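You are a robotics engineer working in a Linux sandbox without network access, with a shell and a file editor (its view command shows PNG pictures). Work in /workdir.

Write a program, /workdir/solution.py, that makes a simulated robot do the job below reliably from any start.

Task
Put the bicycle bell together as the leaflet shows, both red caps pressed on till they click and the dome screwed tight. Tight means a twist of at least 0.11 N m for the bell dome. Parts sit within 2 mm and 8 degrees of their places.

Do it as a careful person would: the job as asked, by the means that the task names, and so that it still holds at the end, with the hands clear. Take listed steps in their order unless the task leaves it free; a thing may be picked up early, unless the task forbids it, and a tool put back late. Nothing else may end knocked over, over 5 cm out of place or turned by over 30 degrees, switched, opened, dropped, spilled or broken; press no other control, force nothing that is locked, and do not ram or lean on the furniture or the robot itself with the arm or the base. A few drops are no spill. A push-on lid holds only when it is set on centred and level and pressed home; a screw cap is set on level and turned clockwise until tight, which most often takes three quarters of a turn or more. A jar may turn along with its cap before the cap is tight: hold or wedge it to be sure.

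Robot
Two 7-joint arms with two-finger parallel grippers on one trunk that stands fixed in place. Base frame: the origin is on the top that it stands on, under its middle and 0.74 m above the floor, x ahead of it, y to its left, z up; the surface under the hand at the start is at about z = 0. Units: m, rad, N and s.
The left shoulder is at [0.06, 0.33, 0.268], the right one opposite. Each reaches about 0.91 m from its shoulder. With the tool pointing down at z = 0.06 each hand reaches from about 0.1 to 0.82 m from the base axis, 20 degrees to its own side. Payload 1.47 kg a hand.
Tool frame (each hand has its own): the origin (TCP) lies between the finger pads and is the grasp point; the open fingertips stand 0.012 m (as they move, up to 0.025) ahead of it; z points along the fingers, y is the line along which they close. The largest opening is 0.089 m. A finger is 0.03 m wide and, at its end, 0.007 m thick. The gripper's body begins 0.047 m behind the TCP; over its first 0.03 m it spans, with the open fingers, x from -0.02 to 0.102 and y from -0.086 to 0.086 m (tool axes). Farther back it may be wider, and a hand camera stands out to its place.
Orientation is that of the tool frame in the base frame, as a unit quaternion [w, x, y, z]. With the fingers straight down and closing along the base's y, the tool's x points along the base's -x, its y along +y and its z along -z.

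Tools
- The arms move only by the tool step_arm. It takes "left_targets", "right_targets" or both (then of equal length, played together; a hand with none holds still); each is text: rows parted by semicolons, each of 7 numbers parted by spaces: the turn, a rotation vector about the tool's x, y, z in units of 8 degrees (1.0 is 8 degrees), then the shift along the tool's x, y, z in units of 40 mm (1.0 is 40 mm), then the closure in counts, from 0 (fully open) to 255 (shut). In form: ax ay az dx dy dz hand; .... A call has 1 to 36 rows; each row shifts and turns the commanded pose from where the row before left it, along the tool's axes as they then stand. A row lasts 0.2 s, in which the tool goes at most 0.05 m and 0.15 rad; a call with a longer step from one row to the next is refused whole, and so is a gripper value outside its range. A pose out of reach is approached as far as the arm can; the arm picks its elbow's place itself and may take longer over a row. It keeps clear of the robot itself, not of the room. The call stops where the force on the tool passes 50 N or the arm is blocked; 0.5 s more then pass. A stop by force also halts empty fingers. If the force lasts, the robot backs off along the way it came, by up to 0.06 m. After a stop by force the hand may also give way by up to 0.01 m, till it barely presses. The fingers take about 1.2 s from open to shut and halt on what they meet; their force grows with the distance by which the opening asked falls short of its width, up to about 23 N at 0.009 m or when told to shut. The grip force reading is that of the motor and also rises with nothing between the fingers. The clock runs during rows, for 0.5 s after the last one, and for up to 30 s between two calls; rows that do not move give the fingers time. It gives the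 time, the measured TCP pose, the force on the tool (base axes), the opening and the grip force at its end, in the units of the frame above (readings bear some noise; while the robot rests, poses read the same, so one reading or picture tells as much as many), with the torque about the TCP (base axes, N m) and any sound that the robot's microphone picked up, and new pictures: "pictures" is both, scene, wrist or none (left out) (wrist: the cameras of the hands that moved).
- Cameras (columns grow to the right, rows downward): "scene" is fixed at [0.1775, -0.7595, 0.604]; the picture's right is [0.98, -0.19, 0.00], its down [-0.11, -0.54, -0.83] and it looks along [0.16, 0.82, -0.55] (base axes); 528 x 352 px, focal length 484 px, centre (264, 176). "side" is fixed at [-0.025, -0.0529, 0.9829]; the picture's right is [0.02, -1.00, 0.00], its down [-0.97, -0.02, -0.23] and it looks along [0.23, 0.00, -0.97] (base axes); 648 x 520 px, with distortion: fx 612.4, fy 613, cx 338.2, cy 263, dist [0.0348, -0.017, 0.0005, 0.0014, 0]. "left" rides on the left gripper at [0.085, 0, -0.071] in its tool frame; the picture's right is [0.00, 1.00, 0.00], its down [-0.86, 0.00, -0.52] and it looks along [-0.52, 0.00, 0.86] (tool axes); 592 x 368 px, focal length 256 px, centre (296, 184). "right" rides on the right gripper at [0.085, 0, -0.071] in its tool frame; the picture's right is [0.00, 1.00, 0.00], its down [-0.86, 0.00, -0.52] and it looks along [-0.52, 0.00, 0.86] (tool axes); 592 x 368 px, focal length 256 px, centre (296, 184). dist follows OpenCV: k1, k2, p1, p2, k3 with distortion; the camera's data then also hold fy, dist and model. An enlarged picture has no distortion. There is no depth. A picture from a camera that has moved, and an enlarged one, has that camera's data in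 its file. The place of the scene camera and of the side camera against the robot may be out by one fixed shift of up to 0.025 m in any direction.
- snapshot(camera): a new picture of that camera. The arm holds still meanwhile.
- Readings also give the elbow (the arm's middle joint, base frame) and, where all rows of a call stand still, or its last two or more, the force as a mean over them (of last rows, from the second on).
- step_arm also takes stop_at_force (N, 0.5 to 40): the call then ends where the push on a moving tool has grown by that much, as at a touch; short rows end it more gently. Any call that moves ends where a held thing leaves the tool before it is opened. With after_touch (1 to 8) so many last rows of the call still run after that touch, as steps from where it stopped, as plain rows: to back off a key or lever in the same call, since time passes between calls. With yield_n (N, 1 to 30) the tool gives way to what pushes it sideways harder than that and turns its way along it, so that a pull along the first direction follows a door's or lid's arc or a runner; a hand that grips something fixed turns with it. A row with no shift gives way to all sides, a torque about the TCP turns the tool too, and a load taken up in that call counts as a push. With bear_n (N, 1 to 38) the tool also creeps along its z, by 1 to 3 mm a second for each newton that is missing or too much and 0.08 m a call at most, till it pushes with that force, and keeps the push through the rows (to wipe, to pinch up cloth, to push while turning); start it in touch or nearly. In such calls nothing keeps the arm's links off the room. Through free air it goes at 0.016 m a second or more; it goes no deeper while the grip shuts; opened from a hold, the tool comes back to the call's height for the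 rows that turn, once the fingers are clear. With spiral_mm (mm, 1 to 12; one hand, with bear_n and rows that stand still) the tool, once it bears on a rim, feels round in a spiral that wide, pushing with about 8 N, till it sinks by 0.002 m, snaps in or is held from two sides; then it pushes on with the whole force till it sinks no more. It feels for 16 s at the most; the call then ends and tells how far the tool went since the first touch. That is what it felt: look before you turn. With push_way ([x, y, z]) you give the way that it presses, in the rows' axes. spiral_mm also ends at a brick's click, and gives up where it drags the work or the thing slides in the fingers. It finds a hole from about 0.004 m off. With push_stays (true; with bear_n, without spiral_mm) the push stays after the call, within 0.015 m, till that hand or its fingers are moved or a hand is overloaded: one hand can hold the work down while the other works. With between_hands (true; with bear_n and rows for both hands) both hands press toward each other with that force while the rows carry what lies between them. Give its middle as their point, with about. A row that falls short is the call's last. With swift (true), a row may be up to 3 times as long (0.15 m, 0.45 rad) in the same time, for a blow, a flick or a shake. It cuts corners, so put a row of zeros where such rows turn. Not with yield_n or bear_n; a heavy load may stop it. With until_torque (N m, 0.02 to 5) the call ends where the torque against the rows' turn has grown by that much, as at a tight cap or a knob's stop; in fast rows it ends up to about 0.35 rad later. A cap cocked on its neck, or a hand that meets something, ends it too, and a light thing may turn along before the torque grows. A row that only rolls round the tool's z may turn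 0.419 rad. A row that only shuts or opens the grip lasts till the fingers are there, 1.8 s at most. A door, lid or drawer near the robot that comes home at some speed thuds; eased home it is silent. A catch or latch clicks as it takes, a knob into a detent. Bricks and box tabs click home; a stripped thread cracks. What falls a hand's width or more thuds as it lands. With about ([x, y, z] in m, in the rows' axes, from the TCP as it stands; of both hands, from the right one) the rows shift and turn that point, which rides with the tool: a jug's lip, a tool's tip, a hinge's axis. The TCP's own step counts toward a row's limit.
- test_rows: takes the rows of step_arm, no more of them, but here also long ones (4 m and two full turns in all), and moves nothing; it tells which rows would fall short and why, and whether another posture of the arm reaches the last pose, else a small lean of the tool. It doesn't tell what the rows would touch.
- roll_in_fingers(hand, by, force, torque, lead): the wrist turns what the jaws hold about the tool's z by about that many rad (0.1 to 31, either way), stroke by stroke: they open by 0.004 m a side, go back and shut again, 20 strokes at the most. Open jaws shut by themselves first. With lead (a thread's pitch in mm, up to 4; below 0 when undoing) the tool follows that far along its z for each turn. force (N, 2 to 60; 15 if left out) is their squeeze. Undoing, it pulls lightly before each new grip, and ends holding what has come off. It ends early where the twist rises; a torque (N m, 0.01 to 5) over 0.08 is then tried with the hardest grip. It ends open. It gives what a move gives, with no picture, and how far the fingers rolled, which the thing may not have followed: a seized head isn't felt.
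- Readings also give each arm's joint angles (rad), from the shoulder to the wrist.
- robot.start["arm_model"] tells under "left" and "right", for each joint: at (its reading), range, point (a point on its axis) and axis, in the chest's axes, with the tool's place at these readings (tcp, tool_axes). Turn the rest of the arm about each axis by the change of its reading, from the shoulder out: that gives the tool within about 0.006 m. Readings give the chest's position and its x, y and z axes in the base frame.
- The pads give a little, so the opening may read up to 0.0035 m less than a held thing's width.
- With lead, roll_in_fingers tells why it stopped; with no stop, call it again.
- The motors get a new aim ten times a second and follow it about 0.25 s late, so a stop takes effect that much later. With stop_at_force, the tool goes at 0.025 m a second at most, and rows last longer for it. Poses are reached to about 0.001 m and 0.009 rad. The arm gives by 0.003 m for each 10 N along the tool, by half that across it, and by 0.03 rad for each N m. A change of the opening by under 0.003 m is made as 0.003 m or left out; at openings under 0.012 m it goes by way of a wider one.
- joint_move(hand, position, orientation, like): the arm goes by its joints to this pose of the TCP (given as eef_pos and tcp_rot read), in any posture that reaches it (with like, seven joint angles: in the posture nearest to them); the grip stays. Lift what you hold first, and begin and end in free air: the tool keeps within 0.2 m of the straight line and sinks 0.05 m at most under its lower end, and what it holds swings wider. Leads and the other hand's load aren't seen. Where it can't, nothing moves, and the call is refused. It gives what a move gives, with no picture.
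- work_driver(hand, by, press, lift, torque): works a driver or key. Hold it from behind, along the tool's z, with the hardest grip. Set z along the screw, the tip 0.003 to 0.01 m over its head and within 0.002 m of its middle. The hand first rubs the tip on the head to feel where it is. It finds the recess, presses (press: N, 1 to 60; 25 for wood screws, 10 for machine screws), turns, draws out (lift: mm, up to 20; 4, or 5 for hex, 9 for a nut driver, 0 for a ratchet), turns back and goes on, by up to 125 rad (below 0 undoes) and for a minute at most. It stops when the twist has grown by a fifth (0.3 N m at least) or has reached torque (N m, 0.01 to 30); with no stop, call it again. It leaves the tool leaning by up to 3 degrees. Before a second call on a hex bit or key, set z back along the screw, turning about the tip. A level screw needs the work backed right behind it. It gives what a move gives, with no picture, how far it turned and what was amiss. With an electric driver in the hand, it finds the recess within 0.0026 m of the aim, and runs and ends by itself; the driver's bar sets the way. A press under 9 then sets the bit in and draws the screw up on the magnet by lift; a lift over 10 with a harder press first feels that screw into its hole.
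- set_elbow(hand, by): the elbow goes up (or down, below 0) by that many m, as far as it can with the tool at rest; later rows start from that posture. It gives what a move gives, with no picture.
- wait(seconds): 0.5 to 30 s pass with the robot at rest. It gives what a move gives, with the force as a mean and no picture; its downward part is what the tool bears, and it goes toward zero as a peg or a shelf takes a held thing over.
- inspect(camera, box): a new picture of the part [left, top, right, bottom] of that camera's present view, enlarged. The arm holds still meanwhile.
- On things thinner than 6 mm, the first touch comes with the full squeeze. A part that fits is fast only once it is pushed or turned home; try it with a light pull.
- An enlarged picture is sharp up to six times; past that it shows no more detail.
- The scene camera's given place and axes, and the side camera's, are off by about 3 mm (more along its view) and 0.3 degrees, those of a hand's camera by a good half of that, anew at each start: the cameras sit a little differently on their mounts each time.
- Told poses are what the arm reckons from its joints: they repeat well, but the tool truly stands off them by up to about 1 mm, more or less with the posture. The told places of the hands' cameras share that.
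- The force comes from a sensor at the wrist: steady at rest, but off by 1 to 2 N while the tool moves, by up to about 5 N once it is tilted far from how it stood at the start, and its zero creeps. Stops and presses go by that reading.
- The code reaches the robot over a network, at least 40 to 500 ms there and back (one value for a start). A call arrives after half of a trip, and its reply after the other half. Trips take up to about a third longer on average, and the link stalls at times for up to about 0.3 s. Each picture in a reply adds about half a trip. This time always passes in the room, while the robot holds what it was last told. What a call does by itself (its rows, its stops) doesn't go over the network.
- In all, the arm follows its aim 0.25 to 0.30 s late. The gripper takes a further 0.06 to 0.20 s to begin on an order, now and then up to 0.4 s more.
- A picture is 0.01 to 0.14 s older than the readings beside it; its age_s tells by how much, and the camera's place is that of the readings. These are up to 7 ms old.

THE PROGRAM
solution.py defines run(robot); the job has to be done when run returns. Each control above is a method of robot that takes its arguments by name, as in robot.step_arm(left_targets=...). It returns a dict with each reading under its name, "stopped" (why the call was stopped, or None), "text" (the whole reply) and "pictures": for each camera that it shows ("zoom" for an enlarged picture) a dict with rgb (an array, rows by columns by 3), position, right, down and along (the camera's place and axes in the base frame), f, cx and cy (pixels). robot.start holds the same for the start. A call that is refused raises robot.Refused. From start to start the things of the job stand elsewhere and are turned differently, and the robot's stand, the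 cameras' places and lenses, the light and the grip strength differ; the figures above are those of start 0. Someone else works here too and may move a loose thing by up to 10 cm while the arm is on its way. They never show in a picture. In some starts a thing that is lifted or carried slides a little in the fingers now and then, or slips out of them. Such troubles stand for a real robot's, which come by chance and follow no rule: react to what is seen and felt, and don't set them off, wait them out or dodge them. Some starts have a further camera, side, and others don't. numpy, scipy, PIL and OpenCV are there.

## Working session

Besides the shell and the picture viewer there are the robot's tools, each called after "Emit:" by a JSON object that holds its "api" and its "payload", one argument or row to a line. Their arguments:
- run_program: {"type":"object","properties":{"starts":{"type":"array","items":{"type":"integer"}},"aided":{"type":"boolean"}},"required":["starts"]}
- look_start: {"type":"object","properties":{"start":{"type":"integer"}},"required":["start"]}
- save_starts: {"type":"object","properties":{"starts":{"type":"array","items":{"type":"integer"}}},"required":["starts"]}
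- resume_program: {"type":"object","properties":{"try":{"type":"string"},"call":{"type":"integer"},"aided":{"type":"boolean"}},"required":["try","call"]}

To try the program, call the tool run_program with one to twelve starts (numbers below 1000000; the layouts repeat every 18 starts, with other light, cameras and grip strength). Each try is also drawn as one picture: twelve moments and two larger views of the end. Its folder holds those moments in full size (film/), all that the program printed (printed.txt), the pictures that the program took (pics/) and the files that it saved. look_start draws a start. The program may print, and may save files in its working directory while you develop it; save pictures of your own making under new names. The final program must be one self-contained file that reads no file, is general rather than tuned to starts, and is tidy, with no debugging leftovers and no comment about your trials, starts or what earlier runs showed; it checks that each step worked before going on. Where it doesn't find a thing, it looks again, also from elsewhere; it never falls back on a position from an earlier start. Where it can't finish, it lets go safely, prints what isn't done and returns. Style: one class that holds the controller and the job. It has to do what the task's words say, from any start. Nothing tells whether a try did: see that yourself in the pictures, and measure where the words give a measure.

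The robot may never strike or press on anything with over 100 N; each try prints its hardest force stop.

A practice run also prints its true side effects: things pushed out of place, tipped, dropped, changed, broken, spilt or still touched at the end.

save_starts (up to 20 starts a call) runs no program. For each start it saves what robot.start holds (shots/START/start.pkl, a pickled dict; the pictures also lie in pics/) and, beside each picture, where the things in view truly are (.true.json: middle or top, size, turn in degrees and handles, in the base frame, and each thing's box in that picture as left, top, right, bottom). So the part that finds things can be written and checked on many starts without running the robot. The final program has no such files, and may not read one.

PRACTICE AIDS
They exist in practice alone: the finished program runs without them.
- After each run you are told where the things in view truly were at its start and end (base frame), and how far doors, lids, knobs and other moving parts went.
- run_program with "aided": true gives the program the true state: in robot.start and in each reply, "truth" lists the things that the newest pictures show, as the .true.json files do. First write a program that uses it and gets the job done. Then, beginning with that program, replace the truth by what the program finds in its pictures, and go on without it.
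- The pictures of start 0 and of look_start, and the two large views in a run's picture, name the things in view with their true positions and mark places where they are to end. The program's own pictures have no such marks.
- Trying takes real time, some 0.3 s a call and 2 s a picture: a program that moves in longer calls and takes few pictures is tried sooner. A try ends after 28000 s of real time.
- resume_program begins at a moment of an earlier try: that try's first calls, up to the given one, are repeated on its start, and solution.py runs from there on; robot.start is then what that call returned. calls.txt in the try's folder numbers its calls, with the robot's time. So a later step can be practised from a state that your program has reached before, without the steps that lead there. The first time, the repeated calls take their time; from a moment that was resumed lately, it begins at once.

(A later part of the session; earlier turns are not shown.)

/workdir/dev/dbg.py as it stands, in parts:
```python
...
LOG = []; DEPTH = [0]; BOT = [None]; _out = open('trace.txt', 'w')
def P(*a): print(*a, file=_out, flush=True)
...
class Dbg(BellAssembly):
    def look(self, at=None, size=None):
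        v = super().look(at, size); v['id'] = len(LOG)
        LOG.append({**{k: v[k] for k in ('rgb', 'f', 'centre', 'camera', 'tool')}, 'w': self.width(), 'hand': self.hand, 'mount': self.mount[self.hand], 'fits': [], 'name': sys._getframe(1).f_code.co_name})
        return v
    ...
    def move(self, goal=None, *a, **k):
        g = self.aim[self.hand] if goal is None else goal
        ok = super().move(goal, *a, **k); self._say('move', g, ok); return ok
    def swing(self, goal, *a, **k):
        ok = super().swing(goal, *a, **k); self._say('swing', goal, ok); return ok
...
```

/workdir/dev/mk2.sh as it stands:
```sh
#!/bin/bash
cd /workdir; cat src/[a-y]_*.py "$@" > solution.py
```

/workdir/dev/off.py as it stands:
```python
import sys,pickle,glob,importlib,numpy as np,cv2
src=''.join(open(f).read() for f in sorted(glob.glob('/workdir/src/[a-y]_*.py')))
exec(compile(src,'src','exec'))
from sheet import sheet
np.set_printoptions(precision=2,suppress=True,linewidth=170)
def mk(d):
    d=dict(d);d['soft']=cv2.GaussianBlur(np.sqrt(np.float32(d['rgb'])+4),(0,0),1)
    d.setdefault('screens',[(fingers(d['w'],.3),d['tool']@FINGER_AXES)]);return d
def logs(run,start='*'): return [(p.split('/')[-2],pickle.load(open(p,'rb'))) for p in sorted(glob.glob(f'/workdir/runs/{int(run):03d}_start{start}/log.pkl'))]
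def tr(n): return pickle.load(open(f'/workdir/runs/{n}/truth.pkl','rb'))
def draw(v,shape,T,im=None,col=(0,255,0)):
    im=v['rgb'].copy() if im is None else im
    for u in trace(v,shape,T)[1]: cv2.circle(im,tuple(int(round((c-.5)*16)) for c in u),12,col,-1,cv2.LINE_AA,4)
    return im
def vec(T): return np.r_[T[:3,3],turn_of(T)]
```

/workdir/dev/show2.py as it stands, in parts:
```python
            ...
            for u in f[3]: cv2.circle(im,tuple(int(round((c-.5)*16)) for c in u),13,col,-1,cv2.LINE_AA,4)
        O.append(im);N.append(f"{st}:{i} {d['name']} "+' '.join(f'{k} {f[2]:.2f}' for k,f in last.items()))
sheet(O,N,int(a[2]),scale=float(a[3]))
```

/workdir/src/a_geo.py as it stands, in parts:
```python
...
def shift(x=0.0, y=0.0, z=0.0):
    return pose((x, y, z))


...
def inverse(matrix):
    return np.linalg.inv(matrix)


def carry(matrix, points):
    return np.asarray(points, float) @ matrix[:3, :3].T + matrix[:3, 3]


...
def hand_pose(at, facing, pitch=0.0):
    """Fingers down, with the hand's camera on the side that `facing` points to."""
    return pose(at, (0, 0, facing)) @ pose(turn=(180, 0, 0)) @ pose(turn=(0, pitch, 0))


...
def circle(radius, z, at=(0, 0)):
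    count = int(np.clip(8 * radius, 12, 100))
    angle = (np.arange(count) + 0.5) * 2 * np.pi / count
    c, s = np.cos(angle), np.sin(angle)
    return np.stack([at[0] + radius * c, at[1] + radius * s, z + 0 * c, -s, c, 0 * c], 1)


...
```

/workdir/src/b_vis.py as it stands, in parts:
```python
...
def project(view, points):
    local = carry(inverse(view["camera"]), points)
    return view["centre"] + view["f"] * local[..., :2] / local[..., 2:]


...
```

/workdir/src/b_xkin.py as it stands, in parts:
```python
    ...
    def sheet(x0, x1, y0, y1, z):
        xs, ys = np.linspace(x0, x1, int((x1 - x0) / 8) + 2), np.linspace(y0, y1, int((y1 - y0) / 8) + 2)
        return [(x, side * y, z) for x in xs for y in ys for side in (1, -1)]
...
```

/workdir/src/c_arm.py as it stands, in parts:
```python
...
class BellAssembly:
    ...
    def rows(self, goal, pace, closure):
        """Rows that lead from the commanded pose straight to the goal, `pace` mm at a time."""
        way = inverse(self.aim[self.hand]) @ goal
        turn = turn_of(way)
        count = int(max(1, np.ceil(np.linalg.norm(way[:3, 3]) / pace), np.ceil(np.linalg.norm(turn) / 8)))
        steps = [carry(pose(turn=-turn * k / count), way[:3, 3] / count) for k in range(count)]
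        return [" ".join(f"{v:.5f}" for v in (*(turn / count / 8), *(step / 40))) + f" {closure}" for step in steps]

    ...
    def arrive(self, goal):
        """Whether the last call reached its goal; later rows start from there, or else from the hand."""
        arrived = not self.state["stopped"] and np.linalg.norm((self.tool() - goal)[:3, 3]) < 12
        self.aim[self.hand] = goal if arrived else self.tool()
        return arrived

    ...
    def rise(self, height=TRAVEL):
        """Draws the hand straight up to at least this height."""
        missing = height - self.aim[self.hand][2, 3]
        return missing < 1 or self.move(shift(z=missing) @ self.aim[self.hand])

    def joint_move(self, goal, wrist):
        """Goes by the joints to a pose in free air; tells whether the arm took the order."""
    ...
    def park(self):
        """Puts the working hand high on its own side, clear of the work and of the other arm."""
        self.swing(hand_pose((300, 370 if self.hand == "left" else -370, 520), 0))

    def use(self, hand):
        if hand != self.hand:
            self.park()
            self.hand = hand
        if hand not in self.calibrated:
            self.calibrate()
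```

View /workdir/v/a.png

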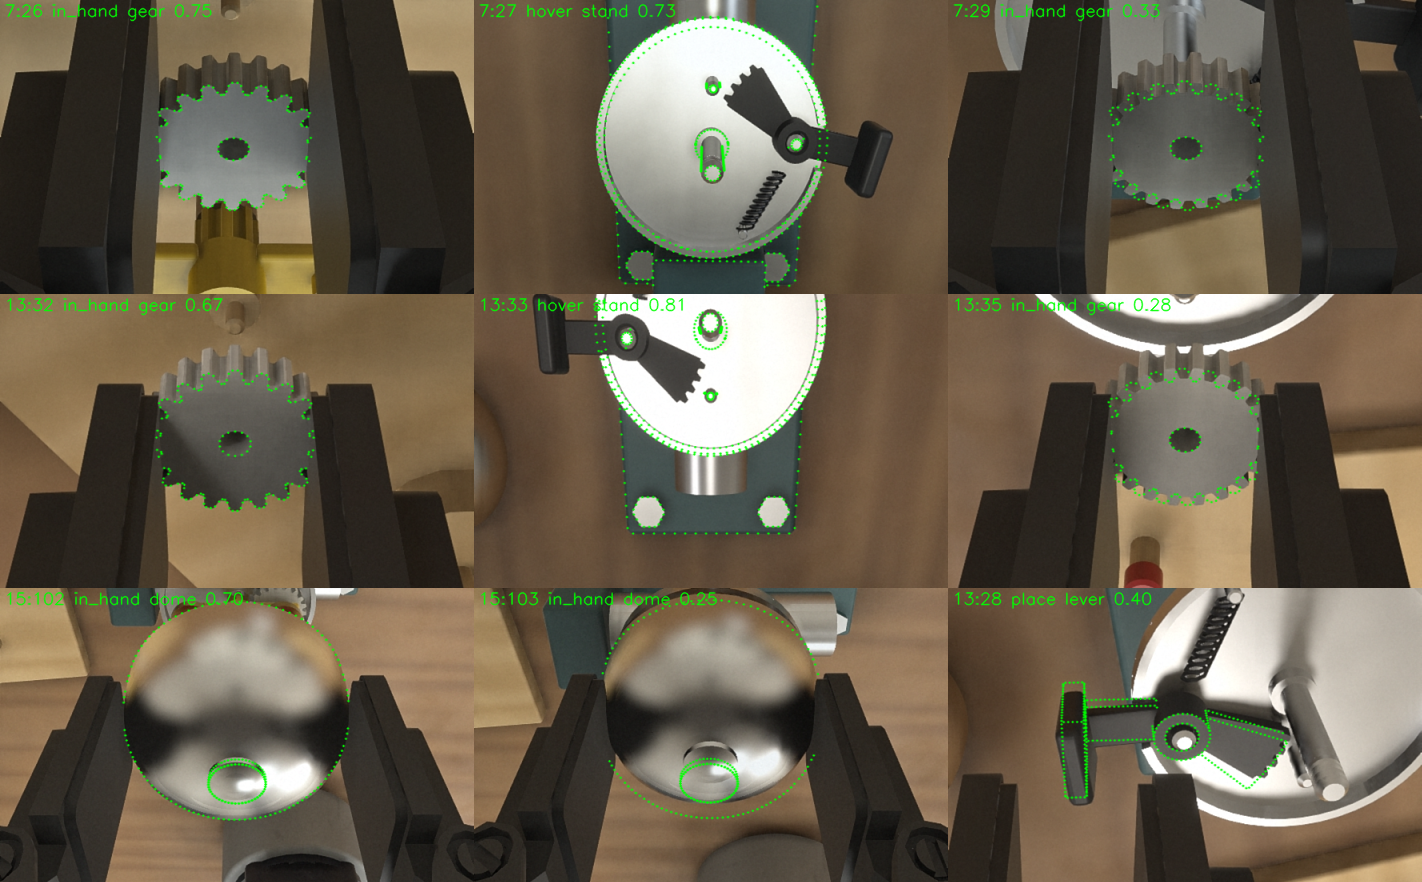

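```bash
cd /workdir/dev; cat > t6.py <<'E'
from off import *
ims=[];names=[]
for st in (0,1,13):
    L=logs(18,st)[0][1]
    for i,d in enumerate(L[:30]):
        if d['name']=='scan' and d['f']<260:
            v=mk(d); im=d['rgb'].copy()
            for x in range(0,700,100):
                for y in range(-500,900,100):
                    if carry(inverse(v['camera']),(x,y,0))[2]>50:
                        u=project(v,np.array([x,y,0.]))
                        cv2.circle(im,(int(u[0]),int(u[1])),2,(0,255,255),-1)
                        if x==300: cv2.putText(im,str(y),(int(u[0]),int(u[1])),0,0.35,(255,255,0))
            ims.append(im);names.append(f'{st}:{i}')
sheet(ims[:2]+ims[2:4]+ims[-2:],names[:4]+names[-2:],2,scale=1.2)
E
python3 t6.py
```

```text
(no output)
```

View /workdir/v/a.png

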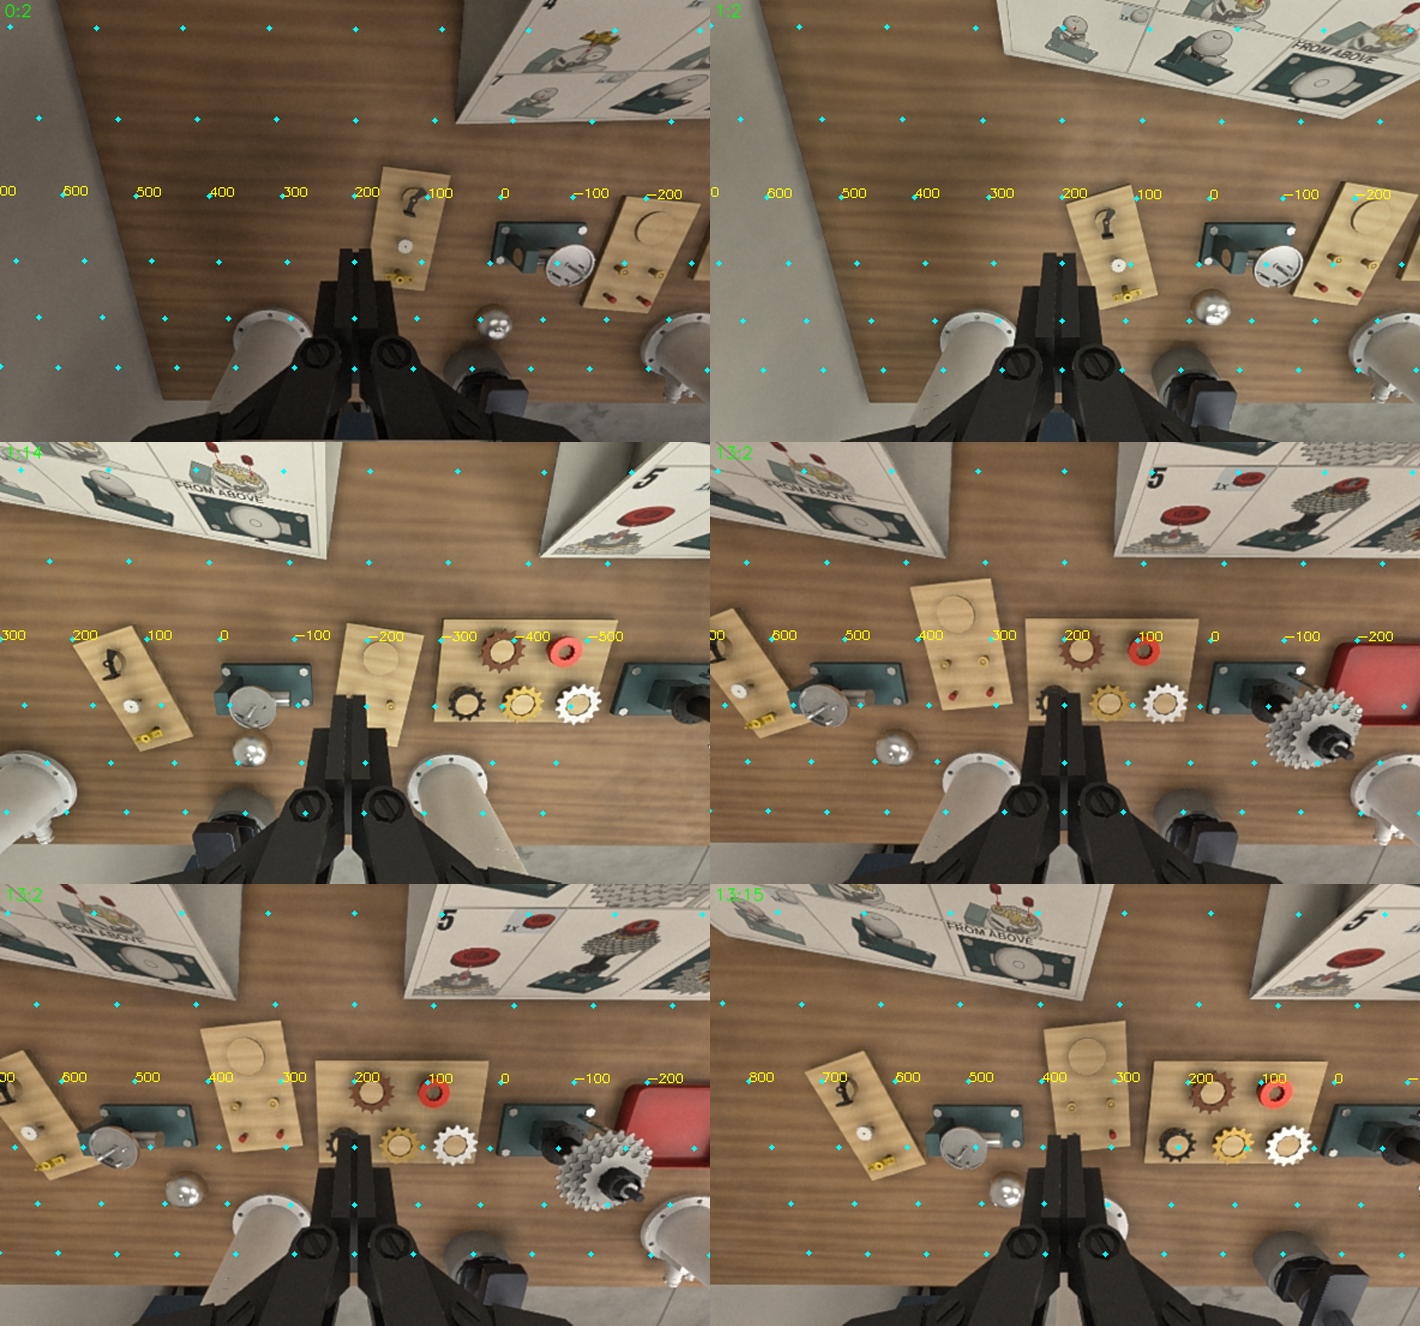

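```bash
cd /workdir; cat > dev/e8.py <<'E'

def run(robot):
    B=Dbg(robot)
    for B.hand in ('right','left'):
        B.rise(400);B.park()
    for at,f,p in (((330,-60,260),0,-25),((140,-260,330),-65,-35),((300,-150,380),-25,-45)):
        B.hand='right' if at[1]<-100 else 'left'
        g=hand_pose(at,f,p)
        x, y, z, w = Rotation.from_matrix(g[:3, :3]).as_quat().tolist()
        B.move(width=88)
        try:
            B.state = robot.joint_move(hand=B.hand, position=(g[:3, 3] / 1000).tolist(), orientation=[w, x, y, z]); B.arrive(g); B.look()
        except robot.Refused as e: P('ref',e)
        B.park()
    def test(*goals):
        keep=B.aim[B.hand]; rows=[]
        for g in goals:
            rows+=B.rows(g,1000,B.closure[B.hand]); B.aim[B.hand]=g
        B.aim[B.hand]=keep
        t=robot.test_rows(**{B.hand+'_targets':'; '.join(rows)})['text']
        m=re.findall(r'row (\d+): ([^;]*); short by ([\d.]+)',t)
        return 'ok' if not m else f"{m[0][0]}/{len(rows)} {m[0][1][-14:]} {float(m[0][2])*1000:.0f}|{float(m[-1][2])*1000:.0f}"
    for hand,wrist,gate,at,z in (('right',150,(290,-231),(115,-220),46),('right',-150,(290,-231),(115,-220),46),('left',0,(280,-140),(115,-220),46),
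                                 ('right',0,(280,-60),(102,-16),25),('left',0,(280,0),(102,-16),25),('right',150,(280,-150),(81,-164),25),('right',-150,(280,-150),(81,-164),25),('left',0,(280,-100),(81,-164),25)):
        B.use(hand) if 0 else None
        if B.hand!=hand: B.park(); B.hand=hand
        B.move(width=18 if z>30 else 70)
        for f in range(0,360,45):
            if not B.swing(hand_pose((*gate,280),f),wrist): P('no gate',f); continue
            out=[]
            for pitch in (0,15,-15):
                take=hand_pose((*at,z),f,pitch)
                out.append(f'p{pitch}: '+test(shift(40,0,110)@take,shift(z=40)@take,take))
            P('>>',hand,wrist,at,f,' | '.join(out))
    pickle.dump(LOG, open('log.pkl', 'wb'))
E
dev/mk2.sh dev/dbg.py dev/e8.py
```

```text
(no output)
```

Emit:
{"api": "run_program", "payload": {
  "starts": [0]
}}

```text
start 0: the program ran to its end; ended at 275 s after 293 calls; force stops 0; side effects: none; picture: runs/019_start0/film.png
truly, at the start (base frame, m): thumb lever middle [0.3, 0.122, 0.027], turned -97.0 degrees; white gear middle [0.239, 0.132, 0.025], turned -97.0 degrees; yellow striker rotor middle [0.192, 0.138, 0.029], turned -97.0 degrees; brass striker ring middle [0.2, -0.179, 0.024], turned -95.0 degrees; brass striker ring middle [0.195, -0.231, 0.024], turned -95.0 degrees; red peg cap middle [0.154, -0.175, 0.024], turned -95.0 degrees; red peg cap middle [0.149, -0.227, 0.024], turned -95.0 degrees; bell dome middle [0.102, -0.016, 0.015], turned 172.0 degrees; rusty sprocket middle [0.293, -0.372, 0.026], turned -90.0 degrees; bell leaflet middle [0.499, -0.132, 0.133], turned -88.0 degrees; black sprocket middle [0.217, -0.336, 0.026], turned -90.0 degrees; red knurled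 ring middle [0.293, -0.452, 0.026], turned -90.0 degrees; gold sprocket middle [0.217, -0.412, 0.026], turned -90.0 degrees; sprocket board middle [0.255, -0.412, 0.014], turned -90.0 degrees; dome board middle [0.214, -0.207, 0.013], turned -95.0 degrees; gear board middle [0.251, 0.13, 0.014], turned -97.0 degrees
truly, at the end (base frame, m): thumb lever middle [0.3, 0.122, 0.027], turned -97.0 degrees; white gear middle [0.239, 0.132, 0.025], turned -97.0 degrees; yellow striker rotor middle [0.192, 0.138, 0.029], turned -97.0 degrees; brass striker ring middle [0.2, -0.179, 0.024], turned -95.0 degrees; brass striker ring middle [0.195, -0.231, 0.024], turned -95.0 degrees; red peg cap middle [0.154, -0.175, 0.024], turned -95.0 degrees; red peg cap middle [0.149, -0.227, 0.024], turned -95.0 degrees; bell dome middle [0.102, -0.016, 0.015], turned 172.0 degrees; bell leaflet middle [0.499, -0.132, 0.133], turned -88.0 degrees; dome board middle [0.214, -0.207, 0.013], turned -95.0 degrees; black sprocket middle [0.217, -0.336, 0.026], turned -90.0 degrees; gear board middle [0.251, 0.13, 0.014], turned -97.0 degrees; rusty sprocket middle [0.293, -0.372, 0.026], turned -90.0 degrees; gold sprocket middle [0.217, -0.412, 0.026], turned -90.0 degrees; sprocket board middle [0.255, -0.412, 0.014], turned -90.0 degrees; red knurled ring middle [0.293, -0.452, 0.026], turned -90.0 degrees
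```

```bash
cd /workdir; grep ">>\|no gate\|ref\|press" runs/019_start0/trace.txt | cut -c1-170; cd dev; cat > t7.py <<'E'
from off import *
L=logs(19,0)[0][1];ims=[]
for d in L:
    v=mk(d);im=cv2.resize(d['rgb'],None,fx=2,fy=2)
    for r,z,c in ((48,0,(0,255,0)),(48,50,(0,255,255)),(48,100,(255,255,0)),(48,200,(255,0,255)),(48,300,(255,0,0))):
        for u in project(v,circle(r,z)[::3,:3]): cv2.circle(im,(int(2*u[0]),int(2*u[1])),1,c,-1)
    u=project(v,np.array([0,0,100.]))*2
    x0=int(np.clip(u[0]-230,0,1184-460)); ims.append(im[:,x0:x0+460])
cv2.imwrite('/workdir/v/a.png',np.hstack(ims)[...,::-1])
E
python3 t7.py
```

```text
>> right 150 (115, -220) 0 p0: 3/3 e robot's body 9|9 | p15: 3/4 e robot's body 32|32 | p-15: 4/4 e robot's body 5|5
>> right 150 (115, -220) 45 p0: ok | p15: 2/4 e robot's body 27|27 | p-15: ok
>> right 150 (115, -220) 90 p0: 2/3 e robot's body 5|5 | p15: 3/4 e robot's body 77|77 | p-15: ok
>> right 150 (115, -220) 135 p0: 3/3 e robot's body 8|8 | p15: 3/4 e robot's body 37|37 | p-15: ok
>> right 150 (115, -220) 180 p0: 3/3 e robot's body 9|9 | p15: 4/4 e robot's body 6|6 | p-15: 3/4 e robot's body 61|61
>> right 150 (115, -220) 225 p0: 1/3 e robot's body 72|72 | p15: 2/4 e robot's body 37|37 | p-15: 2/4 e robot's body 89|89
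>> right 150 (115, -220) 270 p0: 2/3 e robot's body 35|35 | p15: 3/4 e robot's body 20|20 | p-15: 2/4 e robot's body 4|4
>> right 150 (115, -220) 315 p0: 3/3 e robot's body 8|8 | p15: ok | p-15: 3/4 e robot's body 16|16
>> right -150 (115, -220) 0 p0: 1/3 e robot's body 69|69 | p15: 2/4 e robot's body 92|92 | p-15: 2/4 e robot's body 57|57
>> right -150 (115, -220) 45 p0: 2/3 e robot's body 78|78 | p15: 2/4 e robot's body 34|34 | p-15: 4/4 e robot's body 21|21
>> right -150 (115, -220) 90 p0: 2/3 e robot's body 50|50 | p15: 2/4 e robot's body 11|11 | p-15: 4/4 e robot's body 20|20
>> right -150 (115, -220) 135 p0: 2/3 e robot's body 57|57 | p15: 3/4 e robot's body 30|30 | p-15: 2/4 e robot's body 11|11
>> right -150 (115, -220) 180 p0: 1/3 e robot's body 67|67 | p15: 2/4 e robot's body 46|46 | p-15: 2/4 e robot's body 90|90
>> right -150 (115, -220) 225 p0: 1/3 e robot's body 67|67 | p15: 2/4 e robot's body 44|44 | p-15: 2/4 e robot's body 79|79
>> right -150 (115, -220) 270 p0: 2/3 e robot's body 61|61 | p15: 3/4 e robot's body 37|37 | p-15: 2/4 e robot's body 10|10
>> right -150 (115, -220) 315 p0: 2/3 e robot's body 9|9 | p15: 3/4 e robot's body 79|79 | p-15: 3/4 e robot's body 15|15
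>> left 0 (115, -220) 0 p0: 1/3  the other arm 33|33 | p15: 2/4  the other arm 51|51 | p-15: 3/4  the other arm 82|82
>> left 0 (115, -220) 45 p0: 1/3  the other arm 33|33 | p15: 2/4  the other arm 51|51 | p-15: 2/4  the other arm 5|5
>> left 0 (115, -220) 90 p0: 1/3  the other arm 26|26 | p15: 2/4  the other arm 30|30 | p-15: 2/4  the other arm 9|9
>> left 0 (115, -220) 135 p0: 1/3  the other arm 29|29 | p15: 2/4  the other arm 5|5 | p-15: 2/4  the other arm 36|36
>> left 0 (115, -220) 180 p0: 1/3  the other arm 77|77 | p15: 2/4  the other arm 59|59 | p-15: 2/4  the other arm 88|88
>> left 0 (115, -220) 225 p0: 1/3  the other arm 77|77 | p15: 2/4  the other arm 57|57 | p-15: 2/4  the other arm 92|92
>> left 0 (115, -220) 270 p0: 1/3  the other arm 29|29 | p15: 2/4  the other arm 17|17 | p-15: 2/4  the other arm 33|33
>> left 0 (115, -220) 315 p0: 1/3  the other arm 26|26 | p15: 2/4  the other arm 35|35 | p-15: 3/4  the other arm 65|65
>> right 0 (102, -16) 0 p0: ok | p15: 4/4 e robot's body 5|5 | p-15: ok
>> right 0 (102, -16) 45 p0: ok | p15: 4/4 e robot's body 4|4 | p-15: ok
>> right 0 (102, -16) 90 p0: 3/3 e robot's body 29|29 | p15: 4/4 e robot's body 29|29 | p-15: 4/4 e robot's body 27|27
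>> right 0 (102, -16) 135 p0: ok | p15: ok | p-15: ok
>> right 0 (102, -16) 180 p0: 2/3 e robot's body 16|16 | p15: ok | p-15: 3/4 e robot's body 54|54
>> right 0 (102, -16) 225 p0: ok | p15: ok | p-15: 4/4 e robot's body 4|4
>> right 0 (102, -16) 270 p0: 3/3 e robot's body 31|31 | p15: 4/4 e robot's body 28|28 | p-15: 4/4 e robot's body 29|29
>> right 0 (102, -16) 315 p0: ok | p15: ok | p-15: ok
>> left 0 (102, -16) 0 p0: ok | p15: 4/4 e robot's body 5|5 | p-15: ok
>> left 0 (102, -16) 45 p0: ok | p15: 4/4 e robot's body 6|6 | p-15: ok
>> left 0 (102, -16) 90 p0: 3/3 e robot's body 34|34 | p15: 4/4 e robot's body 32|32 | p-15: 4/4 e robot's body 32|32
>> left 0 (102, -16) 135 p0: ok | p15: ok | p-15: ok
>> left 0 (102, -16) 180 p0: 2/3 e robot's body 18|18 | p15: ok | p-15: 3/4 e robot's body 54|54
>> left 0 (102, -16) 225 p0: ok | p15: ok | p-15: 4/4 e robot's body 5|5
>> left 0 (102, -16) 270 p0: 3/3 e robot's body 34|34 | p15: 4/4 e robot's body 32|32 | p-15: 4/4 e robot's body 32|32
>> left 0 (102, -16) 315 p0: ok | p15: ok | p-15: ok
>> right 150 (81, -164) 0 p0: ok | p15: ok | p-15: ok
>> right 150 (81, -164) 45 p0: ok | p15: ok | p-15: 4/4  the shoulder) 35|35
>> right 150 (81, -164) 90 p0: 2/3  the shoulder) 21|21 | p15: 4/4 e robot's body 42|42 | p-15: 3/4  the shoulder) 45|45
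>> right 150 (81, -164) 135 p0: ok | p15: ok | p-15: ok
>> right 150 (81, -164) 180 p0: ok | p15: ok | p-15: ok
>> right 150 (81, -164) 225 p0: ok | p15: 4/4  the shoulder) 36|36 | p-15: ok
>> right 150 (81, -164) 270 p0: 2/3 e robot's body 20|20 | p15: 3/4  the shoulder) 35|35 | p-15: 2/4 e robot's body 3|3
>> right 150 (81, -164) 315 p0: ok | p15: ok | p-15: ok
no gate 0
>> right -150 (81, -164) 45 p0: 3/3 e robot's body 30|30 | p15: 3/4 e robot's body 71|71 | p-15: ok
>> right -150 (81, -164) 90 p0: 3/3 e robot's body 10|10 | p15: 3/4 e robot's body 67|67 | p-15: ok
>> right -150 (81, -164) 135 p0: 3/3 e robot's body 10|10 | p15: ok | p-15: ok
>> right -150 (81, -164) 180 p0: 3/3 e robot's body 9|9 | p15: ok | p-15: 3/4 e robot's body 69|69
>> right -150 (81, -164) 225 p0: 1/3 e robot's body 76|76 | p15: 2/4 e robot's body 36|36 | p-15: 2/4 e robot's body 84|84
>> right -150 (81, -164) 270 p0: 2/3 e robot's body 20|20 | p15: 3/4 e robot's body 55|55 | p-15: 2/4 e robot's body 9|9
>> right -150 (81, -164) 315 p0: 3/3 e robot's body 10|10 | p15: ok | p-15: ok
>> left 0 (81, -164) 0 p0: 1/3  the other arm 7|7 | p15: 2/4  the other arm 31|31 | p-15: ok
>> left 0 (81, -164) 45 p0: 1/3  the other arm 24|24 | p15: 2/4  the other arm 55|55 | p-15: ok
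>> left 0 (81, -164) 90 p0: 1/3  the other arm 18|18 | p15: 2/4  the other arm 34|34 | p-15: ok
>> left 0 (81, -164) 135 p0: 1/3  the other arm 11|11 | p15: 2/4  the other arm 16|16 | p-15: ok
>> left 0 (81, -164) 180 p0: 1/3  the other arm 14|14 | p15: ok | p-15: 2/4  the other arm 36|36
>> left 0 (81, -164) 225 p0: 1/3  the other arm 97|97 | p15: 2/4  the other arm 72|72 | p-15: 2/4  the other arm 113|113
>> left 0 (81, -164) 270 p0: 1/3  the other arm 22|22 | p15: 2/4  the other arm 26|26 | p-15: 2/4  the other arm 39|39
>> left 0 (81, -164) 315 p0: 1/3  the other arm 13|13 | p15: ok | p-15: 2/4  the other arm 12|12
```

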